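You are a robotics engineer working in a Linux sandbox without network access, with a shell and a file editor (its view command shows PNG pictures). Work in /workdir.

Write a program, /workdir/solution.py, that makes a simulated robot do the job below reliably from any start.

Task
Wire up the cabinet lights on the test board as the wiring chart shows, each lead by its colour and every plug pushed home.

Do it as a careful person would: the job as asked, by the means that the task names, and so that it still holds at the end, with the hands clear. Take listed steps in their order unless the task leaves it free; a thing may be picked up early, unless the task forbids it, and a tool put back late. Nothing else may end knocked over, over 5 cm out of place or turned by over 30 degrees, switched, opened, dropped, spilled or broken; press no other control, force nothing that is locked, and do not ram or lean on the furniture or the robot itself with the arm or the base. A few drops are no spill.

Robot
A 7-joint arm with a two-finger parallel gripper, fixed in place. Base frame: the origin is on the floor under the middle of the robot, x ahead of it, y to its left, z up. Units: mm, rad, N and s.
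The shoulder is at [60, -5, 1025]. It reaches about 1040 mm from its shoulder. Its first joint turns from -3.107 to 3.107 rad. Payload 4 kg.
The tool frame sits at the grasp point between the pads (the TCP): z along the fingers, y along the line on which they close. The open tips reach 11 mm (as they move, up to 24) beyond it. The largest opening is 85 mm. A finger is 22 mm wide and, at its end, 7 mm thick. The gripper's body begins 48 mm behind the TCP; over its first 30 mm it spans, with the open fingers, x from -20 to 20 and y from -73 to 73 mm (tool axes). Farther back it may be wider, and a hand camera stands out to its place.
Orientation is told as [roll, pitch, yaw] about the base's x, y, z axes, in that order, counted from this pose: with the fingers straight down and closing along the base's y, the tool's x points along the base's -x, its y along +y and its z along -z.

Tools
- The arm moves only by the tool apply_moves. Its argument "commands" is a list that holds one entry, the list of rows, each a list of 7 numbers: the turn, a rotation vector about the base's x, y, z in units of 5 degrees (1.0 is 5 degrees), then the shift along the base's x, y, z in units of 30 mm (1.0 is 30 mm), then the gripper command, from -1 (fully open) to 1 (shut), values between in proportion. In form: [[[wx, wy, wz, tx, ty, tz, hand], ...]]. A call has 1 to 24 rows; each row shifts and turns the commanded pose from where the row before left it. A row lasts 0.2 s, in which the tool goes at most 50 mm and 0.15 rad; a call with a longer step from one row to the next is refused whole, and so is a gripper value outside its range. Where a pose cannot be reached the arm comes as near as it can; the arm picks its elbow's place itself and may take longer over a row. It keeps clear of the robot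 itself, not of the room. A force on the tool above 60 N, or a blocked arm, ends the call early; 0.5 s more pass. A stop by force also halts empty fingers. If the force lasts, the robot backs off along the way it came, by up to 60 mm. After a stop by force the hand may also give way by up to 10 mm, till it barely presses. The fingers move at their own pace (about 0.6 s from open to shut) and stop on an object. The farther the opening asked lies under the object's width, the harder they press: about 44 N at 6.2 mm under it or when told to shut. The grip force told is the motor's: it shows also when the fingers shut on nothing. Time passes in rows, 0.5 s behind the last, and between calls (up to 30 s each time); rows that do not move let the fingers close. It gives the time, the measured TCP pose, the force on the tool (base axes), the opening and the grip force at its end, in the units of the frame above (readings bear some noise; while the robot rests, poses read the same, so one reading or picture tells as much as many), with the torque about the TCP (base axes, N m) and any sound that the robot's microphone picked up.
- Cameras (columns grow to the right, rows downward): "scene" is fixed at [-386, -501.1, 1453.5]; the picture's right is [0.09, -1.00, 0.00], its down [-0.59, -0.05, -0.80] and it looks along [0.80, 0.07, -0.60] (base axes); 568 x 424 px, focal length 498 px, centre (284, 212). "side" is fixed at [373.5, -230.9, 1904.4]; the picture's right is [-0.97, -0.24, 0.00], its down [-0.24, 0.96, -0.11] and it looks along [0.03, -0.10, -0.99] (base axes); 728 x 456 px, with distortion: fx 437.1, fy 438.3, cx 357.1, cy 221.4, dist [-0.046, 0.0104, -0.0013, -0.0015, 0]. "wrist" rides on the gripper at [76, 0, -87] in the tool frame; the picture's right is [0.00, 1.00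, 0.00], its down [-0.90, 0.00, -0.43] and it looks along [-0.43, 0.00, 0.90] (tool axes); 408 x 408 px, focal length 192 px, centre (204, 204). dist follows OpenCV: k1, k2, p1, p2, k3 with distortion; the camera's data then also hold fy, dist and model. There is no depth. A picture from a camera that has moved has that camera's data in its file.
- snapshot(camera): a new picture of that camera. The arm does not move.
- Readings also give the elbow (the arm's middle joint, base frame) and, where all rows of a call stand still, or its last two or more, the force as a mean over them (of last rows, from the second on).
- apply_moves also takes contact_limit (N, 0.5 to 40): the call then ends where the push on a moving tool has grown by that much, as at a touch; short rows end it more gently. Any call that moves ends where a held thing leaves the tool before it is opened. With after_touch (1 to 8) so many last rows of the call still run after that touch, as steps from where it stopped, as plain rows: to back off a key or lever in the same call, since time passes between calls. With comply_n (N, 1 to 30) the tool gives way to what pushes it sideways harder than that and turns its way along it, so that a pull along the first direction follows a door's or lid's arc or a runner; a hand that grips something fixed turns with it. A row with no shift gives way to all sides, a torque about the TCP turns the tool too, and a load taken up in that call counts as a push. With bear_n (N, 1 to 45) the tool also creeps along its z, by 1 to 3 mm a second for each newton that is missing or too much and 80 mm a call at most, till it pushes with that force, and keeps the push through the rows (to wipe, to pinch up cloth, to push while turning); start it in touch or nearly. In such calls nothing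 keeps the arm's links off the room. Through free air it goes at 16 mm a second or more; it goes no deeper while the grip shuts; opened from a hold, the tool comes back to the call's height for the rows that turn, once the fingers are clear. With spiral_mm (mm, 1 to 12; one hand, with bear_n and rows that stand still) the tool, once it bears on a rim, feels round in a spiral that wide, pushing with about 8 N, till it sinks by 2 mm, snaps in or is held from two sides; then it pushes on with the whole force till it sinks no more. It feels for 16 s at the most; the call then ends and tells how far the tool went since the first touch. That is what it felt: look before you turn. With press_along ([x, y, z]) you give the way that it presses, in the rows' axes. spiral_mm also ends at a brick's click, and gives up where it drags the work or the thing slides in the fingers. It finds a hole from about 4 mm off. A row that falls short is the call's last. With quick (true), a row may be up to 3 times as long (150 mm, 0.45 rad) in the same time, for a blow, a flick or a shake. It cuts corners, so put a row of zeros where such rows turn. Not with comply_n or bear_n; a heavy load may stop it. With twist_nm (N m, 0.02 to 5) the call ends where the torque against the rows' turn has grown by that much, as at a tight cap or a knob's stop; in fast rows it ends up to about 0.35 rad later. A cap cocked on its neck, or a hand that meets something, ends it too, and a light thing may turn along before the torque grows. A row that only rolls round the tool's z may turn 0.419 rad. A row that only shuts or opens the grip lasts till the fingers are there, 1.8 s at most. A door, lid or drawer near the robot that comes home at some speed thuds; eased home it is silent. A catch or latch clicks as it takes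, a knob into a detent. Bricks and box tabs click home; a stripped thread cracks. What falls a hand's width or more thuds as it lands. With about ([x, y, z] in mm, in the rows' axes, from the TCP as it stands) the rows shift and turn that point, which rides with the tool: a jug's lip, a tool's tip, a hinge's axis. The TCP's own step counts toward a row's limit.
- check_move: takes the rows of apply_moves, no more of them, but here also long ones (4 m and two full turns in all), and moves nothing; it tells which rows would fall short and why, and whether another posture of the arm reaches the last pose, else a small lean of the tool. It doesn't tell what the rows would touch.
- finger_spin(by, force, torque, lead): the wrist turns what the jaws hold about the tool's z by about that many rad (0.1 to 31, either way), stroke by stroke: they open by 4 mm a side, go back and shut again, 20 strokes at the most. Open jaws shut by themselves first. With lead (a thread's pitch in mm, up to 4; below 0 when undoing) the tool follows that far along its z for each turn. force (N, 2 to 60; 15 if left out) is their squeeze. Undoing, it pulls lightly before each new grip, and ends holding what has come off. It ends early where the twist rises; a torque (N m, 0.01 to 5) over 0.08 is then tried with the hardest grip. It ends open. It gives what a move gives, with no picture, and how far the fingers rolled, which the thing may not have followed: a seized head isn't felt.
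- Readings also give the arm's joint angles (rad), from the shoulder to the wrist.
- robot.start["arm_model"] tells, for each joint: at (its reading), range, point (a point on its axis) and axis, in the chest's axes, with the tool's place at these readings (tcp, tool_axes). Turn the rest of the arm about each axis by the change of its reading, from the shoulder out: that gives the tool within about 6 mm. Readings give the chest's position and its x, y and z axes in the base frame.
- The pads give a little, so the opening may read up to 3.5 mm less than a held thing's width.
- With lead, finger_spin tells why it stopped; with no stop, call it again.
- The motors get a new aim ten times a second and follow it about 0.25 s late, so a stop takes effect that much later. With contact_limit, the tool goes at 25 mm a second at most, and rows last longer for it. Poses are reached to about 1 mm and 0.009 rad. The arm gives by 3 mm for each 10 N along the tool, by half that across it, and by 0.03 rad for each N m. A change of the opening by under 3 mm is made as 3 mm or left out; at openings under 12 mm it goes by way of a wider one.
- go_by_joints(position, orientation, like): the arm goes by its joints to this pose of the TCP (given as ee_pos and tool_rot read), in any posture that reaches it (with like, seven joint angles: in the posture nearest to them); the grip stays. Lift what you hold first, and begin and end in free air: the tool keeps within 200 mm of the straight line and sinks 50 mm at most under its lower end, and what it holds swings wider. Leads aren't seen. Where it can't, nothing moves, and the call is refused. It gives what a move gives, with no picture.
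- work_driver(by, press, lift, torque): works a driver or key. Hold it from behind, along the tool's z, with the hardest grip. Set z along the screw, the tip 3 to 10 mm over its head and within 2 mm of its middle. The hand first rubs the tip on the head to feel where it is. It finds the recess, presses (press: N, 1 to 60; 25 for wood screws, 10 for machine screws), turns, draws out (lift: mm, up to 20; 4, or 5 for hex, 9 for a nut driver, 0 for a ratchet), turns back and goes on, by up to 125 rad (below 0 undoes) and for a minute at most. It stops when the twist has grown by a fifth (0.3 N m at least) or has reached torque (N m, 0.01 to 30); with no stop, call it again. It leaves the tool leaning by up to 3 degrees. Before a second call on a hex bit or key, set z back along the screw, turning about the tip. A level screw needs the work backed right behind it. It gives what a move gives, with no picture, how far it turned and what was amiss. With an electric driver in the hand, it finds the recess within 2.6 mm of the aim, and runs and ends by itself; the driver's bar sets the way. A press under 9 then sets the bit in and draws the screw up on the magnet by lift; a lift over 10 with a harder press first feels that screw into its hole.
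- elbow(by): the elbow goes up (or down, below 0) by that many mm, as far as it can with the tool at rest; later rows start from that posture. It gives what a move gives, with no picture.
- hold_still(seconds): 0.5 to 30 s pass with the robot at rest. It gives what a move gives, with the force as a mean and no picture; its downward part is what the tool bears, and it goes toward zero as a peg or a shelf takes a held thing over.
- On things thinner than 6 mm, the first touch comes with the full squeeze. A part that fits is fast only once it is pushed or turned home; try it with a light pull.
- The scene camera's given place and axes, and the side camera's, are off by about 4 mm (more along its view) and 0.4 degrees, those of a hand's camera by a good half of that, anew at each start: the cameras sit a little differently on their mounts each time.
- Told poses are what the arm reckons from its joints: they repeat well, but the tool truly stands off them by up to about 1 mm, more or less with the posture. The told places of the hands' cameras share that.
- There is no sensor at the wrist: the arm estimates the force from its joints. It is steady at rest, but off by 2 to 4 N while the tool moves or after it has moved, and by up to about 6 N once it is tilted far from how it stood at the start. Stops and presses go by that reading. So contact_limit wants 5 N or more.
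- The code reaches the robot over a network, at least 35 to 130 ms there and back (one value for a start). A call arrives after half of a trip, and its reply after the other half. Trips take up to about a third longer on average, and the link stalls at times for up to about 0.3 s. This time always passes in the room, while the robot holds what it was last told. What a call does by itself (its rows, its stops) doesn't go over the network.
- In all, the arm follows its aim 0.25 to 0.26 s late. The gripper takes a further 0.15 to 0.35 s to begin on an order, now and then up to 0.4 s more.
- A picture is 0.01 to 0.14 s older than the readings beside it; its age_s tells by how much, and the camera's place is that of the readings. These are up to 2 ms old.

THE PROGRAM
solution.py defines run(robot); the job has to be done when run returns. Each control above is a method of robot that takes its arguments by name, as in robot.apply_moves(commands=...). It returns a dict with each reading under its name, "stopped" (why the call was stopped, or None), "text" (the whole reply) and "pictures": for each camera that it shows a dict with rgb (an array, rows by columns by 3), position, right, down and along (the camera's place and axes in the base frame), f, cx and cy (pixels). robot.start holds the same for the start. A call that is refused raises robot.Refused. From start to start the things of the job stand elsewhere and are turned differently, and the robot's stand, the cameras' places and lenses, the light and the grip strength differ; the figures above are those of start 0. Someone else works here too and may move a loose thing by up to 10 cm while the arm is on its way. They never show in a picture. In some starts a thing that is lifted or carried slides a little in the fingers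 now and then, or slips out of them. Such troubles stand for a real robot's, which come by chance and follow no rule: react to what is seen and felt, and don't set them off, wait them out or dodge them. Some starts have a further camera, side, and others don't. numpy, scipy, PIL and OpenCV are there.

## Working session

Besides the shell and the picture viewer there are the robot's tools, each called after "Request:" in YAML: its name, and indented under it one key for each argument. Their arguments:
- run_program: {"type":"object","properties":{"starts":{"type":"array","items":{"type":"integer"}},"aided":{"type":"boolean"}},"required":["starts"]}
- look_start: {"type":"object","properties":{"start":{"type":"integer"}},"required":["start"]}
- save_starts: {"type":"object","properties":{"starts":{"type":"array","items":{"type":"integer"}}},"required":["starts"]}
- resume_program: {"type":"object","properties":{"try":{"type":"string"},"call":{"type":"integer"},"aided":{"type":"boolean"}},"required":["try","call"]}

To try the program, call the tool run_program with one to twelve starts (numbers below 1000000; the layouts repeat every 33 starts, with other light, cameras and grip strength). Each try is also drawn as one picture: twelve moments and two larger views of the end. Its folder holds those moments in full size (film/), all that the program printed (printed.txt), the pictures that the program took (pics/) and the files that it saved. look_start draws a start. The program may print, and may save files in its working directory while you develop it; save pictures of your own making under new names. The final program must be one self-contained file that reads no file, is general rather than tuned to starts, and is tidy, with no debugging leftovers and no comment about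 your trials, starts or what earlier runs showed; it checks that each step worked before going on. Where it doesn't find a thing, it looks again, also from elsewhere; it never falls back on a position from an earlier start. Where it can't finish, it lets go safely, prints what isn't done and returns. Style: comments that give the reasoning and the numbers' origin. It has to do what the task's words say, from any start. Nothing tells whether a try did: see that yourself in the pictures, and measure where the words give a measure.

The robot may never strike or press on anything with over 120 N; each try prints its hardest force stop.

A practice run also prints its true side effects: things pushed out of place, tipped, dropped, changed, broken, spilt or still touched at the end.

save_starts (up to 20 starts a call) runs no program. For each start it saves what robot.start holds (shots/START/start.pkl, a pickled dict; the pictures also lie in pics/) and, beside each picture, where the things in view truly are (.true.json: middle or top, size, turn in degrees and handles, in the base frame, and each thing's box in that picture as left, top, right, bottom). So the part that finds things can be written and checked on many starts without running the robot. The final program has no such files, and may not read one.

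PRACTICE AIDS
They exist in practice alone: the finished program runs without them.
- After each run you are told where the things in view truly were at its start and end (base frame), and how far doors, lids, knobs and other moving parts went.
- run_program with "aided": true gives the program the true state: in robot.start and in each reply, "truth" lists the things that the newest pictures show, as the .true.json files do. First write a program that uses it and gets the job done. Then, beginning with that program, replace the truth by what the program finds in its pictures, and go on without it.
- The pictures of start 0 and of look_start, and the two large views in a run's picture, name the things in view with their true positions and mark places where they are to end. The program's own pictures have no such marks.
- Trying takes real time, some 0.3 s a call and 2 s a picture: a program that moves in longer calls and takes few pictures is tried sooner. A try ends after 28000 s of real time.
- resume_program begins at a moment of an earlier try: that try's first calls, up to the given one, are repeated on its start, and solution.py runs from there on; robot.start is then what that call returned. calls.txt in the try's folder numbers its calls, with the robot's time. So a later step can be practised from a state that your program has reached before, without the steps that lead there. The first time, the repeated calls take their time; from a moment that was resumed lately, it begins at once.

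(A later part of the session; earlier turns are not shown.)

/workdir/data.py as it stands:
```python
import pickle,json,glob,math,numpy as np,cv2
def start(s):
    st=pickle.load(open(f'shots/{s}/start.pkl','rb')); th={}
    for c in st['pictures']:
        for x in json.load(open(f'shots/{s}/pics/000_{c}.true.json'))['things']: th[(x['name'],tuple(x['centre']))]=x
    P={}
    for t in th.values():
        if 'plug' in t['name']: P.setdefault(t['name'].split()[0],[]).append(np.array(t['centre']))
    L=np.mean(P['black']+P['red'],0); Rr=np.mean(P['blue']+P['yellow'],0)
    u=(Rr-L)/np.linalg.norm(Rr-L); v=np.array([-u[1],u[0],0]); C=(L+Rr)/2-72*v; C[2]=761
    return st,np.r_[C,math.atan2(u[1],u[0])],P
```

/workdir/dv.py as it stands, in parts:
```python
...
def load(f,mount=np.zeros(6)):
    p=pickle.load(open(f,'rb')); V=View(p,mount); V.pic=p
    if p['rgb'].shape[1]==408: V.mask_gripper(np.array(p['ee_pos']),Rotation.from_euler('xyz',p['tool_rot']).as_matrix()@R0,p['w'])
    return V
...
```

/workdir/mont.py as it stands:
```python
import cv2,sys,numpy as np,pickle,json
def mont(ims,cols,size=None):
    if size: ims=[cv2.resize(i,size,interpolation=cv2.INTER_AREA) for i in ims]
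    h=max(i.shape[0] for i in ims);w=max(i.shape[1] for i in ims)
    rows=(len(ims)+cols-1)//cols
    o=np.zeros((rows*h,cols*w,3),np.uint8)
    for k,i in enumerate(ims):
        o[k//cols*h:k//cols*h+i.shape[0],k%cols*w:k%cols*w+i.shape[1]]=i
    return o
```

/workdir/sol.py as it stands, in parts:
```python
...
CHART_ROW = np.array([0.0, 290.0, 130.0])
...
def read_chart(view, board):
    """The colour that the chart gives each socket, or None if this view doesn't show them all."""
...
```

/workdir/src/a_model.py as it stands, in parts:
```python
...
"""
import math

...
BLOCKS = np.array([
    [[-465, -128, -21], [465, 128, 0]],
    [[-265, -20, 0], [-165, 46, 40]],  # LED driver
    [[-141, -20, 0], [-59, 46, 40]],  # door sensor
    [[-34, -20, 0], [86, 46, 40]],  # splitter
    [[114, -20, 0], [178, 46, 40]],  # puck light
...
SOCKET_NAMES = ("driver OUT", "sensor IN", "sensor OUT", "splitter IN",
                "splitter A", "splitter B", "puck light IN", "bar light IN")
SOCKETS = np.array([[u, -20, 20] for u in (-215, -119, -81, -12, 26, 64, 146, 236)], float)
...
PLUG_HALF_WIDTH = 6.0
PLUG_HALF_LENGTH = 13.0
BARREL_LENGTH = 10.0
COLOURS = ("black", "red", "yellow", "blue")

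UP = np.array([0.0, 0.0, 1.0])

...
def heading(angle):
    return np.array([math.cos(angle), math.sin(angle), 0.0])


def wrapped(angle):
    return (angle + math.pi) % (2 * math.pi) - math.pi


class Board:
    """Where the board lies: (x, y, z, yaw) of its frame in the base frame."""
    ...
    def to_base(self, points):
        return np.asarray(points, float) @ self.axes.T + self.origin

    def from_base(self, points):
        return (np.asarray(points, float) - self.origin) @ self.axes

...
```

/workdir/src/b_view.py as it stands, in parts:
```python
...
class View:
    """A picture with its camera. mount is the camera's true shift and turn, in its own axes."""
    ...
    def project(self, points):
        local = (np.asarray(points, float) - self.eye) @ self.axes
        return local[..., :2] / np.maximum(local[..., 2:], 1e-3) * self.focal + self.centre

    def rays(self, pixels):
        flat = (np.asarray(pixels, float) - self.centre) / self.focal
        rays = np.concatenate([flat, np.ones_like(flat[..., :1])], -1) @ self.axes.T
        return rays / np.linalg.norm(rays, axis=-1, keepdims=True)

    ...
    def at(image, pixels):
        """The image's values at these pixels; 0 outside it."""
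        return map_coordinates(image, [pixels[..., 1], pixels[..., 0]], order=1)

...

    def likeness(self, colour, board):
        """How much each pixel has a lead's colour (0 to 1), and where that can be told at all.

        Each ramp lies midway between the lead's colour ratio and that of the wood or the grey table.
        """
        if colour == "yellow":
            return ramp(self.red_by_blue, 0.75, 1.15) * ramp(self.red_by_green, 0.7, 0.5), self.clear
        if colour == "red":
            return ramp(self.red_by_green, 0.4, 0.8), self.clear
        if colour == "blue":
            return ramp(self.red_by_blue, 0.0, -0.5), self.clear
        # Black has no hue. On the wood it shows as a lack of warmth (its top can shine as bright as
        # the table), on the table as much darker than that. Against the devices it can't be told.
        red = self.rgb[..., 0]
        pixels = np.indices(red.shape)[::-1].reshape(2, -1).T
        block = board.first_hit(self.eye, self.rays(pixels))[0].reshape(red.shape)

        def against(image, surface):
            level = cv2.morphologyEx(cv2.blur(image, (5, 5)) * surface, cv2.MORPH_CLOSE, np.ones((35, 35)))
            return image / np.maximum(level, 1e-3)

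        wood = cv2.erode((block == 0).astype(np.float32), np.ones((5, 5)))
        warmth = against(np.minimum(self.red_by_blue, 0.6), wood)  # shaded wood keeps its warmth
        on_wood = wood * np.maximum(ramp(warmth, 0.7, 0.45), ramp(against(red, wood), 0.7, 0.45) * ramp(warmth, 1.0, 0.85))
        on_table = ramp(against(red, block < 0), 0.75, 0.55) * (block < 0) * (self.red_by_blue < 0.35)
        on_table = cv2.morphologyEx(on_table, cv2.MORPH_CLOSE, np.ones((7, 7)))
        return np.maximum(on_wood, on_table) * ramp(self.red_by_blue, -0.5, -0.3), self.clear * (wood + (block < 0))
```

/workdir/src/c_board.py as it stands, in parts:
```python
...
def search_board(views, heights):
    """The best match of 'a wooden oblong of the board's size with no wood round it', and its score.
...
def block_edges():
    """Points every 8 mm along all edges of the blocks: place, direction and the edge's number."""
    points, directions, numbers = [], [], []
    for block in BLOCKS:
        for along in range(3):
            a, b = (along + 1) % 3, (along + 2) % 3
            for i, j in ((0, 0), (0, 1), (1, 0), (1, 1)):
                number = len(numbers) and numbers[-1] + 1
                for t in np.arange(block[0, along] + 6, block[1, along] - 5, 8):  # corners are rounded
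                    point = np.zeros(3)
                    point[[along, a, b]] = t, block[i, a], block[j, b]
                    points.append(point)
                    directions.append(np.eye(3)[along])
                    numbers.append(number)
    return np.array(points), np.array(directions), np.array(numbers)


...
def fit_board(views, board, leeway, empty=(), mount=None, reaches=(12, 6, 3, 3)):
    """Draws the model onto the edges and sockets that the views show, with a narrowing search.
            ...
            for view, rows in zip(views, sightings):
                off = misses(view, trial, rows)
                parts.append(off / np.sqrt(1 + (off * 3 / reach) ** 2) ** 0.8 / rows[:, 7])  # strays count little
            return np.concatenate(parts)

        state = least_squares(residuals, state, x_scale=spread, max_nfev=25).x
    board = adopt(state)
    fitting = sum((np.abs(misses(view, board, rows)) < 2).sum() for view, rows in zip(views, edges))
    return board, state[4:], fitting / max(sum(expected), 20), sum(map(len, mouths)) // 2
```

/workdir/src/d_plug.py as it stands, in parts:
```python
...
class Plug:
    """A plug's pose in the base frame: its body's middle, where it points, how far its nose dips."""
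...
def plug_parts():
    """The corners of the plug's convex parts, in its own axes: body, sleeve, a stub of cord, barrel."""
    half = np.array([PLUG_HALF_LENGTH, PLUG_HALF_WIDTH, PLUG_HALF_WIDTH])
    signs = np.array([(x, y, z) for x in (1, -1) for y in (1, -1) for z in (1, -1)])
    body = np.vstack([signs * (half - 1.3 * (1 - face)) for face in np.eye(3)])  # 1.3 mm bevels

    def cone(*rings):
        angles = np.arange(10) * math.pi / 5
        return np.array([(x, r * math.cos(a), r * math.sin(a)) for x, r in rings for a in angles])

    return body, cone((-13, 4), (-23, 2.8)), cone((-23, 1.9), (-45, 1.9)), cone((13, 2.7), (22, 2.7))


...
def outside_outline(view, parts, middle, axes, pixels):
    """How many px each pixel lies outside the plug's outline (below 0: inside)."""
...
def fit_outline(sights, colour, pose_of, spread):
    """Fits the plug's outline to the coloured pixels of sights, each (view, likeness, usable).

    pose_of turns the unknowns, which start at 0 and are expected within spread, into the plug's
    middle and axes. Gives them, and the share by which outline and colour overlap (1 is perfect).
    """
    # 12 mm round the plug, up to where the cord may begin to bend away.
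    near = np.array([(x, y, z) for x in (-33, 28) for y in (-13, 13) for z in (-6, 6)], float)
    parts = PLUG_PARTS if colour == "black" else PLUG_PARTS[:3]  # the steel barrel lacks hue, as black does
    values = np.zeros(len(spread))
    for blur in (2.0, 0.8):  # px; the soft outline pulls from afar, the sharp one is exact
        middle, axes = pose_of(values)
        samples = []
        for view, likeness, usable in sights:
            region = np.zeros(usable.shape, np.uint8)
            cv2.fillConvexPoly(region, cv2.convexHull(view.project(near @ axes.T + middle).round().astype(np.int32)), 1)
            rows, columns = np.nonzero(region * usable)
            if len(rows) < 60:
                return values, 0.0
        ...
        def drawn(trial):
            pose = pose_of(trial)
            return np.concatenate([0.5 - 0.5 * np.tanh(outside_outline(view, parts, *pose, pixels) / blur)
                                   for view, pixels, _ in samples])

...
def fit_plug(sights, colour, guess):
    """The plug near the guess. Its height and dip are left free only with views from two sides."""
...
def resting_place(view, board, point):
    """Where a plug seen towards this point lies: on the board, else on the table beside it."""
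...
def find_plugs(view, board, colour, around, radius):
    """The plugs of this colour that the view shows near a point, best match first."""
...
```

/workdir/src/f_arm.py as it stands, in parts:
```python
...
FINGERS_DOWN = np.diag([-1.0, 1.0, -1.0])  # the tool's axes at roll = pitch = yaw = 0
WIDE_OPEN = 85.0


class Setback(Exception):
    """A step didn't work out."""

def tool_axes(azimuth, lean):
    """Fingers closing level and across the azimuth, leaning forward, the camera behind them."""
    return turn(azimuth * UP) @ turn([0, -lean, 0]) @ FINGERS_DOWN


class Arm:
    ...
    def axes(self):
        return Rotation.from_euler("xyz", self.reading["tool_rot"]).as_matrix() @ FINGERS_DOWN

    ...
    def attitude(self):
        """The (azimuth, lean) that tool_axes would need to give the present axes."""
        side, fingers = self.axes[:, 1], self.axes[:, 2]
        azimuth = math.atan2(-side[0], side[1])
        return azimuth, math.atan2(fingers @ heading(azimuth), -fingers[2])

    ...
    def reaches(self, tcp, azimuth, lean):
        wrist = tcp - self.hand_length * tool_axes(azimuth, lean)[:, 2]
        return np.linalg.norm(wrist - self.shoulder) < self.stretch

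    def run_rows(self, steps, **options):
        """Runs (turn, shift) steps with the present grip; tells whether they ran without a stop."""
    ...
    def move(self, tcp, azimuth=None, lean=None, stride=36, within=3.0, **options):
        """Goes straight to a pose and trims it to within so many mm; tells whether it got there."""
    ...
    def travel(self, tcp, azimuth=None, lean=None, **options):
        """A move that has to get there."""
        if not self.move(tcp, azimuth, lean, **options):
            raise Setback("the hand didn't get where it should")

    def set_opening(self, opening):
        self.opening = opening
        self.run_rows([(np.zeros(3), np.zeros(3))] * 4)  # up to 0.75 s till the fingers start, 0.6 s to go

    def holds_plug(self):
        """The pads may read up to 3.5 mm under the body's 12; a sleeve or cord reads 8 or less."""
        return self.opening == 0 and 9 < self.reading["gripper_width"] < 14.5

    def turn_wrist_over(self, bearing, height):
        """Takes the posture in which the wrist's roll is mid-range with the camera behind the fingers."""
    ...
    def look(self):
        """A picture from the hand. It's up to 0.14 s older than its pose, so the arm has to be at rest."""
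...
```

```bash
cd /workdir && python3 - <<'E'
import re
def sub(f,a,b,n=1):
    s=open(f).read(); assert s.count(a)>=1,(f,a); open(f,'w').write(s.replace(a,b) if n==0 else s.replace(a,b,n))
# --- board edges
f='src/c_board.py'
sub(f,'''    """Points every 8 mm along all edges of the blocks: place, direction and the edge's number."""''',
'''    """Points every 8 mm along the blocks' edges: place, direction and the edge's number."""''')
sub(f,'''    return np.array(points), np.array(directions), np.array(numbers)
''','''    upper = np.array(points)[:, 2] >= 0  # the board's shaded sides melt into their shadow on the table
    return np.array(points)[upper], np.array(directions)[upper], np.array(numbers)[upper]
''')
sub(f,'''    return board, state[4:], fitting / max(sum(expected), 20), sum(map(len, mouths)) // 2''',
'''    # Ten places are counted as fitting beforehand, so that a view with hardly an edge raises no alarm.
    return board, state[4:], (fitting + 10) / (sum(expected) + 10), sum(map(len, mouths)) // 2''')
# --- plug
f='src/d_plug.py'
sub(f,'''    values = np.zeros(len(spread))
''','''    shrink = 0.7 if colour == "black" else 0.0  # px; pixels on its rim take on the hue of the wood behind
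    values = np.zeros(len(spread))
''')
sub(f,'''0.5 - 0.5 * np.tanh(outside_outline(view, parts, *pose, pixels) / blur)''','''0.5 - 0.5 * np.tanh((outside_outline(view, parts, *pose, pixels) + shrink) / blur)''')
s=open(f).read()+'''

CORD_STEP = 8.0


def trace_cord(view, board, colour, plug):
    """Follows the cord from a plug, step by step; gives its places as poses that point to the plug.

    It bends by up to 0.5 rad a step, and is lost for three steps at most where something crosses it.
    """
    likeness, usable = view.likeness(colour, board)
    image = cv2.GaussianBlur(likeness * usable, (0, 0), 1.0)
    bends = np.linspace(-0.5, 0.5, 21)
    point, azimuth = plug.middle - 27 * heading(plug.azimuth), plug.azimuth  # 4 mm behind the sleeve
    places, lost = [], 0
    while len(places) < CORD_LENGTH / CORD_STEP and lost <= 3:
        back = -np.array([heading(azimuth + bend) for bend in bends])
        ahead = point + back[:, None] * np.array([0.5, 1, 1.5, 2])[:, None] * CORD_STEP
        scores = view.at(image, view.project(ahead)).mean(1) - 0.2 * np.abs(bends)
        lost = 0 if scores.max() > 0.25 else lost + 1
        azimuth += 0 if lost else bends[scores.argmax()]
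        point = point - CORD_STEP * heading(azimuth)
        places.append(Plug(resting_place(view, board, point), azimuth, match=scores.max()))
    return places[:len(places) - lost]
'''
open(f,'w').write(s)
sub('src/a_model.py','''BARREL_LENGTH = 10.0
''','''BARREL_LENGTH = 10.0
CORD_LENGTH = 330.0
CORD_RADIUS = 1.9
''')
sub(f,'cone((-23, 1.9), (-45, 1.9))','cone((-23, CORD_RADIUS), (-45, CORD_RADIUS))')
# --- view: cache likeness
f='src/b_view.py'
sub(f,'''    def likeness(self, colour, board):''','''    def leads(self, board):
        """How much each pixel looks like any of the leads."""
        return np.max([np.multiply(*self.likeness(colour, board)) for colour in COLOURS], 0)

    def likeness(self, colour, board):''')
# --- arm
f='src/f_arm.py'
sub(f,'''        wrist = tcp - self.hand_length * tool_axes(azimuth, lean)[:, 2]
        return np.linalg.norm(wrist - self.shoulder) < self.stretch
''','''        """The wrist's roll ends 3.05 rad from pointing outward; the elbow's swing takes up to 0.5 of that."""
        wrist = tcp - self.hand_length * tool_axes(azimuth, lean)[:, 2]
        return np.linalg.norm(wrist - self.shoulder) < self.stretch and abs(wrapped(azimuth - self.bearing(tcp))) < 2.5
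''')
sub(f,'''    def holds_plug(self):
        """The pads may read up to 3.5 mm under the body's 12; a sleeve or cord reads 8 or less."""
        return self.opening == 0 and 9 < self.reading["gripper_width"] < 14.5

''','''    def holds(self, width):
        """Whether the fingers are shut on something this wide."""
        return self.opening == 0 and abs(self.reading["gripper_width"] - width) < 2.6

    @property
    def wrist_turned_over(self):
        return self.reading["joint angles"][5] < 0

''')
sub(f,'''WIDE_OPEN = 85.0
''','''WIDE_OPEN = 85.0
TIP_REACH = 24.0  # of the nearly shut fingers, beyond the TCP
FINGER_HALF_WIDTH = 11.0
FINGER_THICKNESS = 9.0  # with its pad and some play
''')
E
cat > src/g_job.py <<'E'

# ---------------------------------------------------------------------------------------------
# The job
# ---------------------------------------------------------------------------------------------

GRIP_OPENING = 28.0  # 8 mm to spare each side of a plug, yet it fits between plugs 38 mm apart
TRAVEL_Z = 95.0  # TCP over the board: the tips pass 30 mm over the devices
CARRY_Z = 52.0  # a carried plug's middle: the tips pass just over the devices, the cord stays slack
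LANE_V = -70.0  # plugs are carried along here, 27 mm of air between barrel and devices
MOST_LEAN = math.radians(36)  # beyond it the camera comes down on the board
MOST_PULL = 11.0  # N; well over the force reading's error, half of what makes the board slide
HOME = np.array([0.0, -PLUG_HALF_LENGTH, 0.0])  # a seated plug's middle, from its socket's mouth
MOST_GAP = 2.3  # half of the 4.6 mm that a plug stands out while it rests against its catch

# What the fingers hold: its width, its middle in the tool frame and the lean that keeps it level.
Held = namedtuple("Held", "width middle lean")


class BoardMoved(Setback):
    """The board is no longer where it was measured."""


def grip_place(plug, lean):
    """The TCP that grips a lying plug.

    The tips' lowest corner stays 1.5 mm over the board and their foremost 4 mm behind the body's
    front, clear of the socket's face.
    """
    sin, cos = math.sin(lean), math.cos(lean)
    return (plug.middle + heading(plug.azimuth) * (PLUG_HALF_LENGTH - 4 - TIP_REACH * sin - FINGER_HALF_WIDTH * cos)
            + UP * (1.5 - PLUG_HALF_WIDTH + TIP_REACH * cos + FINGER_HALF_WIDTH * sin))


class Job:
    def __init__(self, robot):
        self.robot, self.arm = robot, Arm(robot)
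        self.safe_height = self.arm.shoulder[2] + 55  # the tips pass over a chart standing on the table
        self.board = None
        self.wiring = None  # each socket's colour
        self.plugged = set()  # sockets with a plug in them
        self.home = set()  # those of them whose plug was seen to be home
        self.lead_u = {}  # where along the board each lead's loose end is expected
        self.held = None
        self.dead_ends = []  # places where taking a plug came to nothing

    @property
    def forward(self):
        return self.board.yaw + math.pi / 2

    @property
    def empty(self):
        return [k for k in range(len(SOCKETS)) if k not in self.plugged]

    def plugged_with(self, colour):
        return [k for k in self.plugged if self.wiring[k] == colour]

    def seated_plug(self, k):
        return Plug(self.board.to_base(SOCKETS[k] + HOME), self.forward)

    # ----- Getting about and looking -----

    def rise(self):
        level = self.board.origin[2] + TRAVEL_Z
        if self.arm.tcp[2] < level - 10:
            self.arm.move(np.array([*self.arm.tcp[:2], level]), stride=25)

    def fly(self, tcp, azimuth, lean):
        """Takes the empty hand to a pose by way of the travel height."""
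        self.rise()
        if not self.arm.wrist_turned_over:  # a far leaning hand can straighten the wrist, and it tips back
            u = self.board.from_base(self.arm.tcp)[0]
            self.arm.move(self.board.to_base([u / 2, LANE_V, 2 * TRAVEL_Z]))
            self.arm.turn_wrist_over(self.arm.bearing(self.board.origin), self.safe_height)
        level = self.board.origin[2] + TRAVEL_Z
        if tcp[2] < level - 10:
            self.arm.travel(np.array([*tcp[:2], level]), azimuth, lean)
        self.arm.travel(tcp, azimuth, lean)

    def view_of(self, point, distance, azimuth, least_lean=0.0, slant=0.3):
        """A picture of a point, leaning as far as the reach needs.

        slant is the sight line's angle to the fingers; 0.3 puts the point just clear of their tips.
        """
        sight = self.arm.camera + distance * np.array([-math.sin(slant), 0, math.cos(slant)])
        for lean in np.arange(least_lean, math.radians(60), 0.02):
            tcp = point - tool_axes(azimuth, lean) @ sight
            if self.arm.reaches(tcp, azimuth, lean):
                self.fly(tcp, azimuth, lean)
                return self.arm.look()
        raise Setback("a place to look at is out of reach")

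    def overview(self, u, v=20.0):
        """From 270 mm a picture takes in the board's width and 280 mm to either side."""
        return self.view_of(self.board.to_base([u, v, 0]), 270, self.forward)

    def scene_view(self):
        return View(self.robot.snapshot(camera="scene")["pictures"]["scene"])

    # ----- The board and the chart -----

    def find_board(self):
        """Finds the board roughly, with the fixed camera; failing that the hand looks round too."""
        heights = np.arange(560.0, 1001.0, 20)  # from a low table to a high bench
        self.board, score = search_board([View(self.robot.start["pictures"]["scene"])], heights)
        views = []
        for bearing in (0.0, -0.8, 0.8, -1.5, 1.5):
            if score > 0.7:  # the board scores 0.8 and more, other woodwork under 0.6
                break
            self.arm.turn_wrist_over(bearing, self.safe_height)
            views.append(self.arm.look())
            self.board, score = search_board(views + [self.scene_view()], heights)
        if score <= 0.7:
            raise Setback("the test board isn't to be seen")
        self.arm.turn_wrist_over(self.arm.bearing(self.board.origin), self.safe_height)

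    def feel_height(self):
        """The height of the board's top, by two light touches: pictures tell it only to about 2 mm."""
        heights = []
        self.arm.opening = 0
        for u in (-140, 140):
            self.fly(self.board.to_base([u, LANE_V - 10, TIP_REACH + 22]), self.forward, 0)
            self.arm.move(self.arm.tcp - 32 * UP, stride=2, contact_limit=5)
            if not self.arm.reading["stopped"]:
                raise BoardMoved("the fingertips didn't meet the board")
            heights.append(self.arm.tcp[2] - TIP_REACH)
        self.arm.opening = WIDE_OPEN
        return min(min(heights) + 0.5, np.mean(heights))  # one that is much higher met a lead

    def survey(self):
        """Measures the board and the camera's mounting together, and notes where the leads lie."""
        self.arm.opening = WIDE_OPEN
        ends = (-330, 330)
        wide = [self.overview(u) for u in ends]
        self.board, _ = search_board(wide, self.board.origin[2] + np.arange(-40, 41, 10))
        self.board, _, fitting, _ = fit_board(wide, self.board, [15, 15, 15, 0.03])
        if fitting < 0.5:  # 0.8 and more where it is right
            raise BoardMoved("the board's outline doesn't fit the pictures")
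        self.board = Board([*self.board.origin[:2], self.feel_height(), self.board.yaw])
        # The mounting's error tells from the board's only when the hand is turned and leant.
        close = [self.view_of(self.board.to_base([u, -20, 20]), 170, self.forward + swing, lean)
                 for u, swing, lean in ((170, 0.0, 0.4), (70, 0.7, 0.15), (0, -0.7, 0.15), (-130, 0.0, 0.15))]
        self.board, mount, fitting, mouths = fit_board(wide + close, self.board, [15, 15, 0.3, 0.03],
                                                       self.empty, self.arm.mount)
        if fitting < 0.6 or mouths < len(self.empty) / 2:
            raise BoardMoved("the board doesn't show clearly enough to be measured")
        self.arm.mount = mount
        for colour in COLOURS:
            plugs = [plug for view, u in zip(wide, ends)
                     for plug in self.loose_plugs(view, colour, self.board.to_base([u, 0, 0]), 260) if self.on_board(plug)]
            self.lead_u[colour] = self.board.from_base(max(plugs, key=lambda plug: plug.match).middle)[0] if plugs else 0.0

    def locate_board(self):
        for _ in range(4):
            try:
                return self.survey()
            except Setback as setback:
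                print("Measuring the board again:", setback)
        raise Setback("the board can't be measured")

    def follow_board(self, view):
        """The board is loose and may have slid: draws it onto the view."""
        board, _, fitting, mouths = fit_board([view], self.board, [1.5, 1.5, 0.05, 0.002], self.empty, reaches=(6, 4, 3))
        if fitting < 0.4 and not mouths:
            raise BoardMoved("the board isn't where it was")
        self.board = board

    def read_wiring(self):
        """Reads the chart in the fixed camera's picture or, where that fails, with the hand's."""
        self.wiring = read_chart(View(self.robot.start["pictures"]["scene"]), self.board)
        for u, distance in ((0, 420), (-120, 420), (120, 420), (0, 520)):
            if self.wiring:
                return
            self.fly(self.board.to_base([u, LANE_V, 3 * TRAVEL_Z]), self.forward, 0)
            view = self.view_of(self.board.to_base(CHART_ROW + [u, 0, 0]), distance, self.forward, least_lean=0.6)
            self.wiring = read_chart(view, self.board) or read_chart(self.scene_view(), self.board)
        if not self.wiring:
            raise Setback("the wiring chart can't be read")

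    # ----- Finding a plug -----

    def on_board(self, plug):
        return self.board.from_base(plug.middle)[2] > 0

    def loose_plugs(self, view, colour, around, radius):
        """The plugs of a colour that the view shows near a point, but for those in sockets."""
        homes = self.board.to_base(SOCKETS[self.plugged_with(colour)] + HOME) - view.eye
        return [plug for plug in find_plugs(view, self.board, colour, around, radius)
                if (np.linalg.norm(np.cross(homes, view.rays(view.project(plug.middle))), axis=1) > 14).all()]

    def failures_at(self, plug):
        return sum(np.linalg.norm(plug.middle - place) < 20 for place in self.dead_ends)

    def search_plug(self, colour):
        """Looks over the board, from where it is expected outward, for a loose plug of this colour."""
        near_u = np.clip(self.lead_u[colour], -330, 330)
        doubtful = []
        for u, v in [(near_u, -20), (near_u / 2, -110), (-330, -60), (0, -60), (330, -60)]:
            view = self.overview(u, v)
            self.follow_board(view)
            for_sure = []
            for plug in self.loose_plugs(view, colour, self.board.to_base([u, v, 0]), 260):
                # Shadows and dark clutter beside the board can pass for a black plug.
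                clear = plug.match > 0.68 and (colour != "black" or self.on_board(plug))
                (for_sure if clear else doubtful).append(plug)
            if for_sure:  # the one nearer the sockets, unless it has given trouble
                return min(for_sure, key=lambda plug: abs(self.board.from_base(plug.middle)[0]) + 40 * self.failures_at(plug))
        return max((plug for plug in doubtful if not self.failures_at(plug)), key=lambda plug: plug.match, default=None)

    def leans_for(self, plug):
        """The leans with which the arm reaches the plug and can lift it by 60 mm, least first."""
        return [lean for lean in np.arange(0, MOST_LEAN, 0.02)
                if self.arm.reaches(grip_place(plug, lean) + 60 * UP, plug.azimuth, lean)]

    def measure_plug(self, colour, plug):
        """Looks at the plug from one side and then from just above its grip; gives it and that view."""
        self.arm.opening = GRIP_OPENING
        sights, lean = [], self.leans_for(plug)[0]
        for aside, above in ((45, 72), (0, 42)):
            side = heading(plug.azimuth + math.pi / 2)
            side *= np.sign(side @ (self.arm.shoulder - plug.middle))
            place = grip_place(plug, lean) + aside * side + above * UP
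            place[2] = max(place[2], self.board.origin[2] + TIP_REACH + above + 2)  # the tips clear the devices
            (self.arm.travel if sights else self.fly)(place, plug.azimuth, lean)
            view = self.arm.look()
            nearby = [seen for seen in self.loose_plugs(view, colour, plug.middle, 80)
                      if np.linalg.norm(seen.middle - plug.middle) < (25 if sights else 45)]
            if not nearby:
                raise Setback("the plug isn't where it was")
            plug = min(nearby, key=lambda seen: np.linalg.norm(seen.middle - plug.middle))
            sights.append((view, *view.likeness(colour, self.board)))
        both = fit_plug(sights, colour, plug)
        if both.match < 0.55:
            raise Setback("the two views of the plug don't agree")
        # Lying flat fixes height and dip better than the views do (3 mm, 0.15 rad), unless it clearly doesn't.
        return (plug if -8 < both.middle[2] - plug.middle[2] < 2.5 else both), view

    # ----- Gripping -----

    def has_room(self, plug, lean, opening):
        """Whether the hand can come down on the plug past the board, the devices and other seated plugs."""
        gap, half = opening / 2, FINGER_HALF_WIDTH
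        finger = [(x, y, z) for x in np.linspace(-half, half, 4) for y in (gap, gap + FINGER_THICKNESS) for z in (23, 4, -15)]
        knuckle = [(x, gap + y, -22) for x in (-half, half) for y in (15, 30)]
        camera = [(x, y, -72) for x in (60, 95) for y in (0, 25)]
        outline = np.vstack([np.array(finger + knuckle + camera) * [1, side, 1] for side in (1, -1)])
        points = self.board.from_base(grip_place(plug, lean) + outline @ tool_axes(plug.azimuth, lean).T)[:, None]
        blocks = np.array([*BLOCKS, *(SOCKETS[k] + [[-6, -36, -6], [6, 0, 6]] for k in self.plugged)])
        beside = ((points[..., :2] < blocks[:, 0, :2] - 2) | (points[..., :2] > blocks[:, 1, :2] + 2)).any(2)
        return (beside | (points[..., 2] > blocks[:, 1, 2])).all()

    @staticmethod
    def crowding(view, leads, plug, width, opening):
        """The share of a finger's way down and in that leads take up; a crossing cord makes about 0.17."""
        way = np.stack(np.meshgrid(np.arange(-15, 12, 1.5), np.arange(width / 2 + 4, opening / 2 + FINGER_THICKNESS + 1),
                                   [-4, 6]), -1)
        return max(view.at(leads, view.project(plug.middle + (way * [1, side, 1]) @ plug.axes.T)).mean() for side in (1, -1))

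    def plan_grip(self, view, spots, width):
        """The first of the spots on a lead that the fingers can take: (its index, lean, opening) or None."""
        leads = view.leads(self.board)
        for index, spot in enumerate(spots):
            for lean in self.leans_for(spot)[:16:5]:
                for opening in (GRIP_OPENING, 22, 18):  # 18 still leaves 3 mm each side of a plug known to 1
                    if (spot.match > 0.4 and self.has_room(spot, lean, opening)
                            and self.crowding(view, leads, spot, width, opening) < 0.08):
                        return index, lean, opening
        return None

    def grip(self, spot, width, lean, opening):
        """Comes down on a plug or cord and shuts the fingers on it."""
        place = grip_place(spot, lean)
        above = np.array([*place[:2], max(place[2] + 42, self.board.origin[2] + TIP_REACH + 44)])
        if np.linalg.norm(above - self.arm.tcp) > 25:
            self.fly(above, spot.azimuth, lean)
        if opening != self.arm.opening:
            self.arm.set_opening(opening)
        self.arm.travel(above, spot.azimuth, lean, within=0.8)
        # The tips have to get under a cord's middle, so for that they come down till they touch.
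        lower = 1.5 if width < PLUG_HALF_WIDTH else 0.0
        self.arm.move(place - lower * UP, spot.azimuth, lean, stride=5, within=1.5, contact_limit=7)
        if np.linalg.norm(self.arm.tcp - place) > 3:
            raise Setback("the fingers met something on their way down")
        self.arm.set_opening(0)
        if not self.arm.holds(width):
            raise Setback("the fingers missed their hold")
        middle = (spot.middle - self.arm.tcp) @ self.arm.axes
        middle[1] = 0  # the pads centre it and square it up
        self.held = Held(width, middle, lean - spot.dip)

    def let_go(self):
        self.held = None
        if self.arm.opening == 0:
            self.arm.set_opening(GRIP_OPENING)
        self.rise()

    # ----- Carrying -----

    @property
    def held_spot(self):
        return self.board.from_base(self.arm.tcp + self.arm.axes @ self.held.middle)

    def shift(self, spot, azimuth=None, stride=20, contact_limit=MOST_PULL, **options):
        """Moves what is held, level, towards a spot in the board's frame; tells whether it got there."""
        azimuth = self.forward if azimuth is None else azimuth
        tcp = self.board.to_base(spot) - tool_axes(azimuth, self.held.lean) @ self.held.middle
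        arrived = self.arm.move(tcp, azimuth, self.held.lean, stride, contact_limit=contact_limit, **options)
        if not self.arm.holds(self.held.width):
            self.held = None
            raise Setback("the lead slipped out of the fingers")
        return arrived

    def carry(self, spot, azimuth=None, **options):
        if not self.shift(spot, azimuth, **options):
            raise Setback("the lead is caught, or the hand is in the way of something")

    def lift_into_lane(self, height=CARRY_Z):
        """Lifts what is held and, from beside the devices, takes it round their corner."""
        u, v, _ = self.held_spot
        self.carry([u, v, height], self.arm.attitude[0])
        if v > -20:
            self.carry([u, -20, height])
            self.carry([u - 30 * np.sign(u), LANE_V, height])

    def bring(self, k):
        """Takes the held plug round the front of the devices to socket k."""
        u, v, _ = self.held_spot
        side = 1 if u > SOCKETS[k, 0] else -1
        self.lift_into_lane()
        # Drawn along by nearly the cord's length, the lead's other plug follows out in front of the
        # devices; by all of it, the bow of the cord would take that plug over the board's edge.
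        beyond = u - (CORD_LENGTH - 15) * side
        if v > -20 and not self.plugged_with(self.wiring[k]) and (SOCKETS[k, 0] - beyond) * side > 0:
            self.carry([beyond, LANE_V, CARRY_Z])
            side = -side
        self.carry([SOCKETS[k, 0] + 55 * side, LANE_V + 13, CARRY_Z])  # from here the socket shows beside the fingers
        self.follow_board(self.arm.look())
        self.carry([SOCKETS[k, 0], LANE_V + 13, CARRY_Z - 15])

    def set_down(self, k, ahead=0.0):
        """Lays the plug for socket k, held itself or so far along its cord, on a clear spot in the lane."""
        colour = self.wiring[k]
        anchor = np.mean(SOCKETS[self.plugged_with(colour), 0].tolist() or [self.lead_u[colour]])
        # Within the cord's easy reach, 75 mm from the cords of seated plugs, else near the socket.
        spots = [u for u in range(-320, 321, 10) if 70 <= abs(u - anchor) <= 230]
        u = min(spots, key=lambda u: abs(u - SOCKETS[k, 0]) - 6 * min([75, *abs(u - SOCKETS[list(self.plugged), 0])]))
        slant = -0.7 * np.sign(u - anchor)  # outward, the way the stiff cord wants to lie
        along = heading(math.pi / 2 + slant)
        spot = np.array([u, LANE_V - 5, PLUG_HALF_WIDTH]) - ahead * along
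        height = CARRY_Z + min(ahead / 2, 50)  # a plug hangs from its cord
        self.lift_into_lane(height)
        self.carry([*(spot + ahead / 3 * along)[:2], height], self.forward + slant)
        self.shift(spot, self.forward + slant, stride=5, contact_limit=7)
        self.lead_u[colour] = u
        self.let_go()

    def tow(self, k, plug):
        """Moves a plug that the fingers can't get at, or that doesn't show, by its cord."""
        colour = self.wiring[k]
        if not plug and not self.plugged_with(colour):
            raise Setback("no loose plug is to be seen")
        known = plug or self.seated_plug(self.plugged_with(colour)[0])
        # From straight above, the cord's unknown height hardly shifts it in the picture.
        view = self.view_of(known.middle - 70 * heading(known.azimuth), 230, self.forward, slant=0.0)
        cord = trace_cord(view, self.board, colour, known)
        if not plug:  # followed from the seated plug; take it near where it ends, 60 mm from that plug at least
            cord = [Plug(spot.middle, spot.azimuth + math.pi, match=spot.match) for spot in cord[:4:-1]]
        skipped = 3 * self.failures_at(known) % 12  # try another place each time
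        self.dead_ends.append(known.middle)
        plan = self.plan_grip(view, cord[skipped:], 2 * CORD_RADIUS)
        if not plan:
            raise Setback("there is no room for the fingers along the cord")
        index, lean, opening = plan
        spot = cord[skipped + index]
        self.grip(spot, 2 * CORD_RADIUS, lean, opening)
        # First back and a little up, out from under seated plugs and away from the devices.
        self.carry(self.board.from_base(spot.middle - 25 * heading(spot.azimuth) + 12 * UP), spot.azimuth)
        self.set_down(k, 27 + CORD_STEP * (skipped + index + 1))

    # ----- Plugging in -----

    def push_home(self, k, offset=np.zeros(3)):
        """Pushes the plug straight in; gives how far it stopped short of home.

        The catch takes about 12 N and the loose board slides from about 22 N. The first push stays
        well under that, and only a second may go on to the board's limit.
        """
        home = SOCKETS[k] + HOME + offset
        for limit in (19, 24):
            self.shift(home + [0, 14, 0], stride=1.5, contact_limit=limit, within=20)
            short = home[1] - self.held_spot[1]
            if not self.arm.reading["stopped"]:  # still pressing: ease off by the arm's give of 0.6 mm a newton
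                push = -np.array(self.arm.reading["contact_force"]) @ heading(self.forward)
                self.arm.run_rows([(np.zeros(3), -0.6 * max(push - 2, 0) * heading(self.forward))])
            if not 2 < short < BARREL_LENGTH - 2.5:
                break
        return short

    def insert(self, k):
        """The mouth guides a barrel in from 2 mm off; where it butts, aim higher, lower and to the sides."""
        for offset in np.array([(0, 0, 0), (0, 0, 3), (0, 0, -3), (2.5, 0, 0), (-2.5, 0, 0)]):
            self.shift(SOCKETS[k] + HOME + offset - [0, BARREL_LENGTH + 7, 0], stride=10, within=0.5)
            if self.push_home(k, offset) < BARREL_LENGTH - 2.5:
                self.plugged.add(k)
                return self.let_go()
        self.carry([SOCKETS[k, 0], LANE_V + 13, SOCKETS[k, 2]])
        raise Setback("the plug doesn't enter its socket")

    def plug_in(self, k):
        """Finds a plug of socket k's colour and plugs it in, or first moves it to where that can be done."""
        colour = self.wiring[k]
        plug, plan = self.search_plug(colour), None
        if plug and self.leans_for(plug) and self.failures_at(plug) < 2:
            self.dead_ends.append(plug.middle)
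            plug, view = self.measure_plug(colour, plug)
            plan = self.plan_grip(view, [plug], 2 * PLUG_HALF_WIDTH)
        if not plan:
            return self.tow(k, plug)
        self.grip(plug, 2 * PLUG_HALF_WIDTH, *plan[1:])
        self.dead_ends.pop()
        self.lead_u[colour] = (self.held_spot[0] + SOCKETS[k, 0]) / 2  # its other plug follows part of the way
        self.bring(k)
        self.insert(k)

    def inspect(self, k):
        """Looks straight down on socket k and notes what it shows; gives the plug that is in it."""
        view = self.view_of(self.seated_plug(k).middle, 155, self.forward, slant=-0.1)
        self.follow_board(view)
        colour = self.wiring[k]
        plug = fit_plug([(view, *view.likeness(colour, self.board))], colour, self.seated_plug(k))
        aside, gap, _ = SOCKETS[k] + HOME - self.board.from_base(plug.middle)
        self.home.discard(k)
        if plug.match < 0.4 or abs(aside) > 3.5 or abs(gap) > BARREL_LENGTH - 1:
            self.plugged.discard(k)
            self.lead_u[colour] = SOCKETS[k, 0]
            raise Setback("the plug isn't in its socket")
        if gap < MOST_GAP:
            self.home.add(k)
        return Plug(self.board.to_base(SOCKETS[k] + HOME - [0, gap, 0]), self.forward)

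    def reseat(self, k, plug):
        """Takes a plug that stands out of its socket afresh and pushes it on."""
        self.grip(plug, 2 * PLUG_HALF_WIDTH, min(self.leans_for(plug), default=MOST_LEAN), 22)
        self.push_home(k)
        self.let_go()

    def recover(self, k):
        """Frees the hand after a setback: what it holds goes on a clear spot, or else down where it is."""
        try:
            if self.held and k not in self.plugged:
                self.set_down(k)
        except Setback:
            if self.held:
                self.shift([*self.held_spot[:2], PLUG_HALF_WIDTH], self.arm.attitude[0], stride=5, contact_limit=7)
        finally:
            self.let_go()

    def connect(self, k):
        """Gets a plug of the right colour home in socket k, going back over what doesn't work."""
        self.dead_ends = []
        for _ in range(12):
            try:
                if k not in self.plugged:
                    self.plug_in(k)
                if k in self.plugged:
                    plug = self.inspect(k)
                    if k in self.home:
                        return
                    self.reseat(k, plug)
            except Setback as setback:
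                print(f"{self.wiring[k]} plug, {SOCKET_NAMES[k]}: {setback}")
                with suppress(Setback):
                    self.recover(k)
                if isinstance(setback, BoardMoved):
                    self.locate_board()

    def work(self):
        self.find_board()
        self.locate_board()
        self.read_wiring()
        # Inner leads first, as they lie in the outer ones' way; each to its farther socket first,
        # which draws its other plug out in front of the devices without crossing the cord.
        order = []
        for colour in sorted(COLOURS, key=lambda name: (self.lead_u[name] < 0, abs(self.lead_u[name]))):
            sockets = [k for k in self.empty if self.wiring[k] == colour]
            order += sorted(sockets, key=lambda k: -abs(SOCKETS[k, 0] - self.lead_u[colour]))
        for k in order:
            self.connect(k)
        # Work on one lead can pull on another: go over them all till a round needs no grip.
        for _ in range(3):
            self.arm.has_gripped = False
            for k in range(len(SOCKETS)):
                self.connect(k)
            if not self.arm.has_gripped:
                break
        self.fly(self.board.to_base([0, LANE_V, 2.5 * TRAVEL_Z]), self.forward, 0)


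def run(robot):
    job = Job(robot)
    try:
        job.work()
    except (Setback, robot.Refused) as setback:
        print("Stopped:", setback)
        if job.board:
            job.let_go()
    for k, name in enumerate(SOCKET_NAMES):
        if k not in job.home:
            print("Not done: the plug for", name)
E
sed -i 's/^import math$/import math\nfrom collections import namedtuple\nfrom contextlib import suppress/' src/a_model.py
python3 - <<'E'
f='/workdir/src/g_job.py'; s=open(f).read()
s=s.replace('''            self.arm.has_gripped = False
''','''            grips = self.grips
''').replace("if not self.arm.has_gripped:","if self.grips == grips:").replace('''        self.held = None
        self.dead_ends''','''        self.held = None
        self.grips = 0  # how often the fingers have come down on a lead
        self.dead_ends''').replace('''        place = grip_place(spot, lean)
        above''','''        self.grips += 1
        place = grip_place(spot, lean)
        above''')
open(f,'w').write(s)
E
./build.sh; cat > t10.py <<'E'
from dv import *
import re
class R: pass
# crowding on earlier close-ups, and cord traces
for d in sorted(glob.glob('runs/012_*')):
    s=int(d.split('start')[1]); r=R(); r.start=start(s)[0]; J=Job(r); J.wiring=("black","black","red","red","blue","yellow","yellow","blue"); out=[]
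    for f in sorted(glob.glob(d+'/*measure_plug.pkl')):
        p=pickle.load(open(f,'rb')); B=J.board=Board(p['board']); J.plugged=set(p['seated'])
        T=[t for t in p['truth'] if 'plug' in t['name'] and np.linalg.norm((np.array(t['centre'])-p['ee_pos'])[:2])<18]
        if not T: continue
        t=T[0]; V=load(f,p['mount']); c=t['name'].split()[0]; P=find_plugs(V,B,c,np.array(t['centre'],float),40)
        if not P: out.append(c[:3]+'?'); continue
        o='%s%d:%.2f'%(c[:3],B.from_base(P[0].middle)[0]/10,J.crowding(V,V.leads(B),P[0],12,28))
        if o[:-1] not in [x[:-1] for x in out]: out.append(o)
    print(s,*out)
E
python3 t10.py
```

```text
12 yel29:0.02 yel12:0.16 yel12:0.21 blu38:0.06 blu24:0.00 red-29:0.02 red-16:0.01 bla-38:0.01 bla-24:0.02 bla-6:0.42
20 yel29:0.01 yel35:0.08 yel18:0.00 blu38:0.07 blu24:0.00 red-29:0.01 red-16:0.01 bla-38:0.01 bla-25:0.05
21 yel29:0.03 yel15:0.00 blu38:0.05 blu24:0.00 red-35:0.00 bla-38:0.00 bla-28:0.02 red-29:0.01 red-22:0.22
22 yel29:0.07 yel16:0.01 blu38:0.07 blu24:0.01 blu8:0.39 blu8:0.42 red-29:0.01 red-13:0.00 bla-38:0.00 bla-26:0.00
23 yel29:0.00 yel12:0.07 yel12:0.10 blu38:0.05 blu24:0.00 red-35:0.00 bla-38:0.00 red-29:0.01 red-22:0.08
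31 yel29:0.02 yel13:0.02 yel1:0.01 blu38:0.04 red-29:0.01 red-13:0.00 bla-38:0.00 bla-24:0.00
```

```bash
cd /workdir && cat > t11.py <<'E'
from dv import *
ims=[]
def first(d,c,u,tag='measure_plug',rad=18):
    for f in sorted(glob.glob('runs/012_start%d/*%s.pkl'%(d,tag))):
        p=pickle.load(open(f,'rb')); B=Board(p['board'])
        for t in p['truth']:
            if t['name']==c+' plug' and np.linalg.norm((np.array(t['centre'])-p['ee_pos'])[:2])<rad and abs(B.from_base(t['centre'])[0]-u)<15: return load(f,p['mount']),B,t
for a in ((20,'yellow',353),(22,'yellow',297),(22,'blue',387),(12,'yellow',125),(21,'red',-226),(20,'black',-255)):
    V,B,t=first(*a); P=find_plugs(V,B,a[1],np.array(t['centre'],float),40)[0]
    im=V.rgb[...,::-1].copy(); L=np.multiply(*V.likeness('black',B))[...,None]; im=im*(1-.6*L)+L*.6*np.array([255,0,255])
    im=cv2.resize(im.astype(np.uint8),None,fx=2,fy=2); c=(V.project(P.middle)*2).astype(int)
    for q in trace_cord(V,B,a[1],P): cv2.circle(im,tuple(((V.project(q.middle)+.5)*2).astype(int)),3,(0,255,0),-1)
    ims.append(im[0:480,max(c[0]-200,0):max(c[0]-200,0)+400])
cv2.imwrite('v/a.png',mont(ims,3))
E
python3 t11.py
```

```text
(no output)
```

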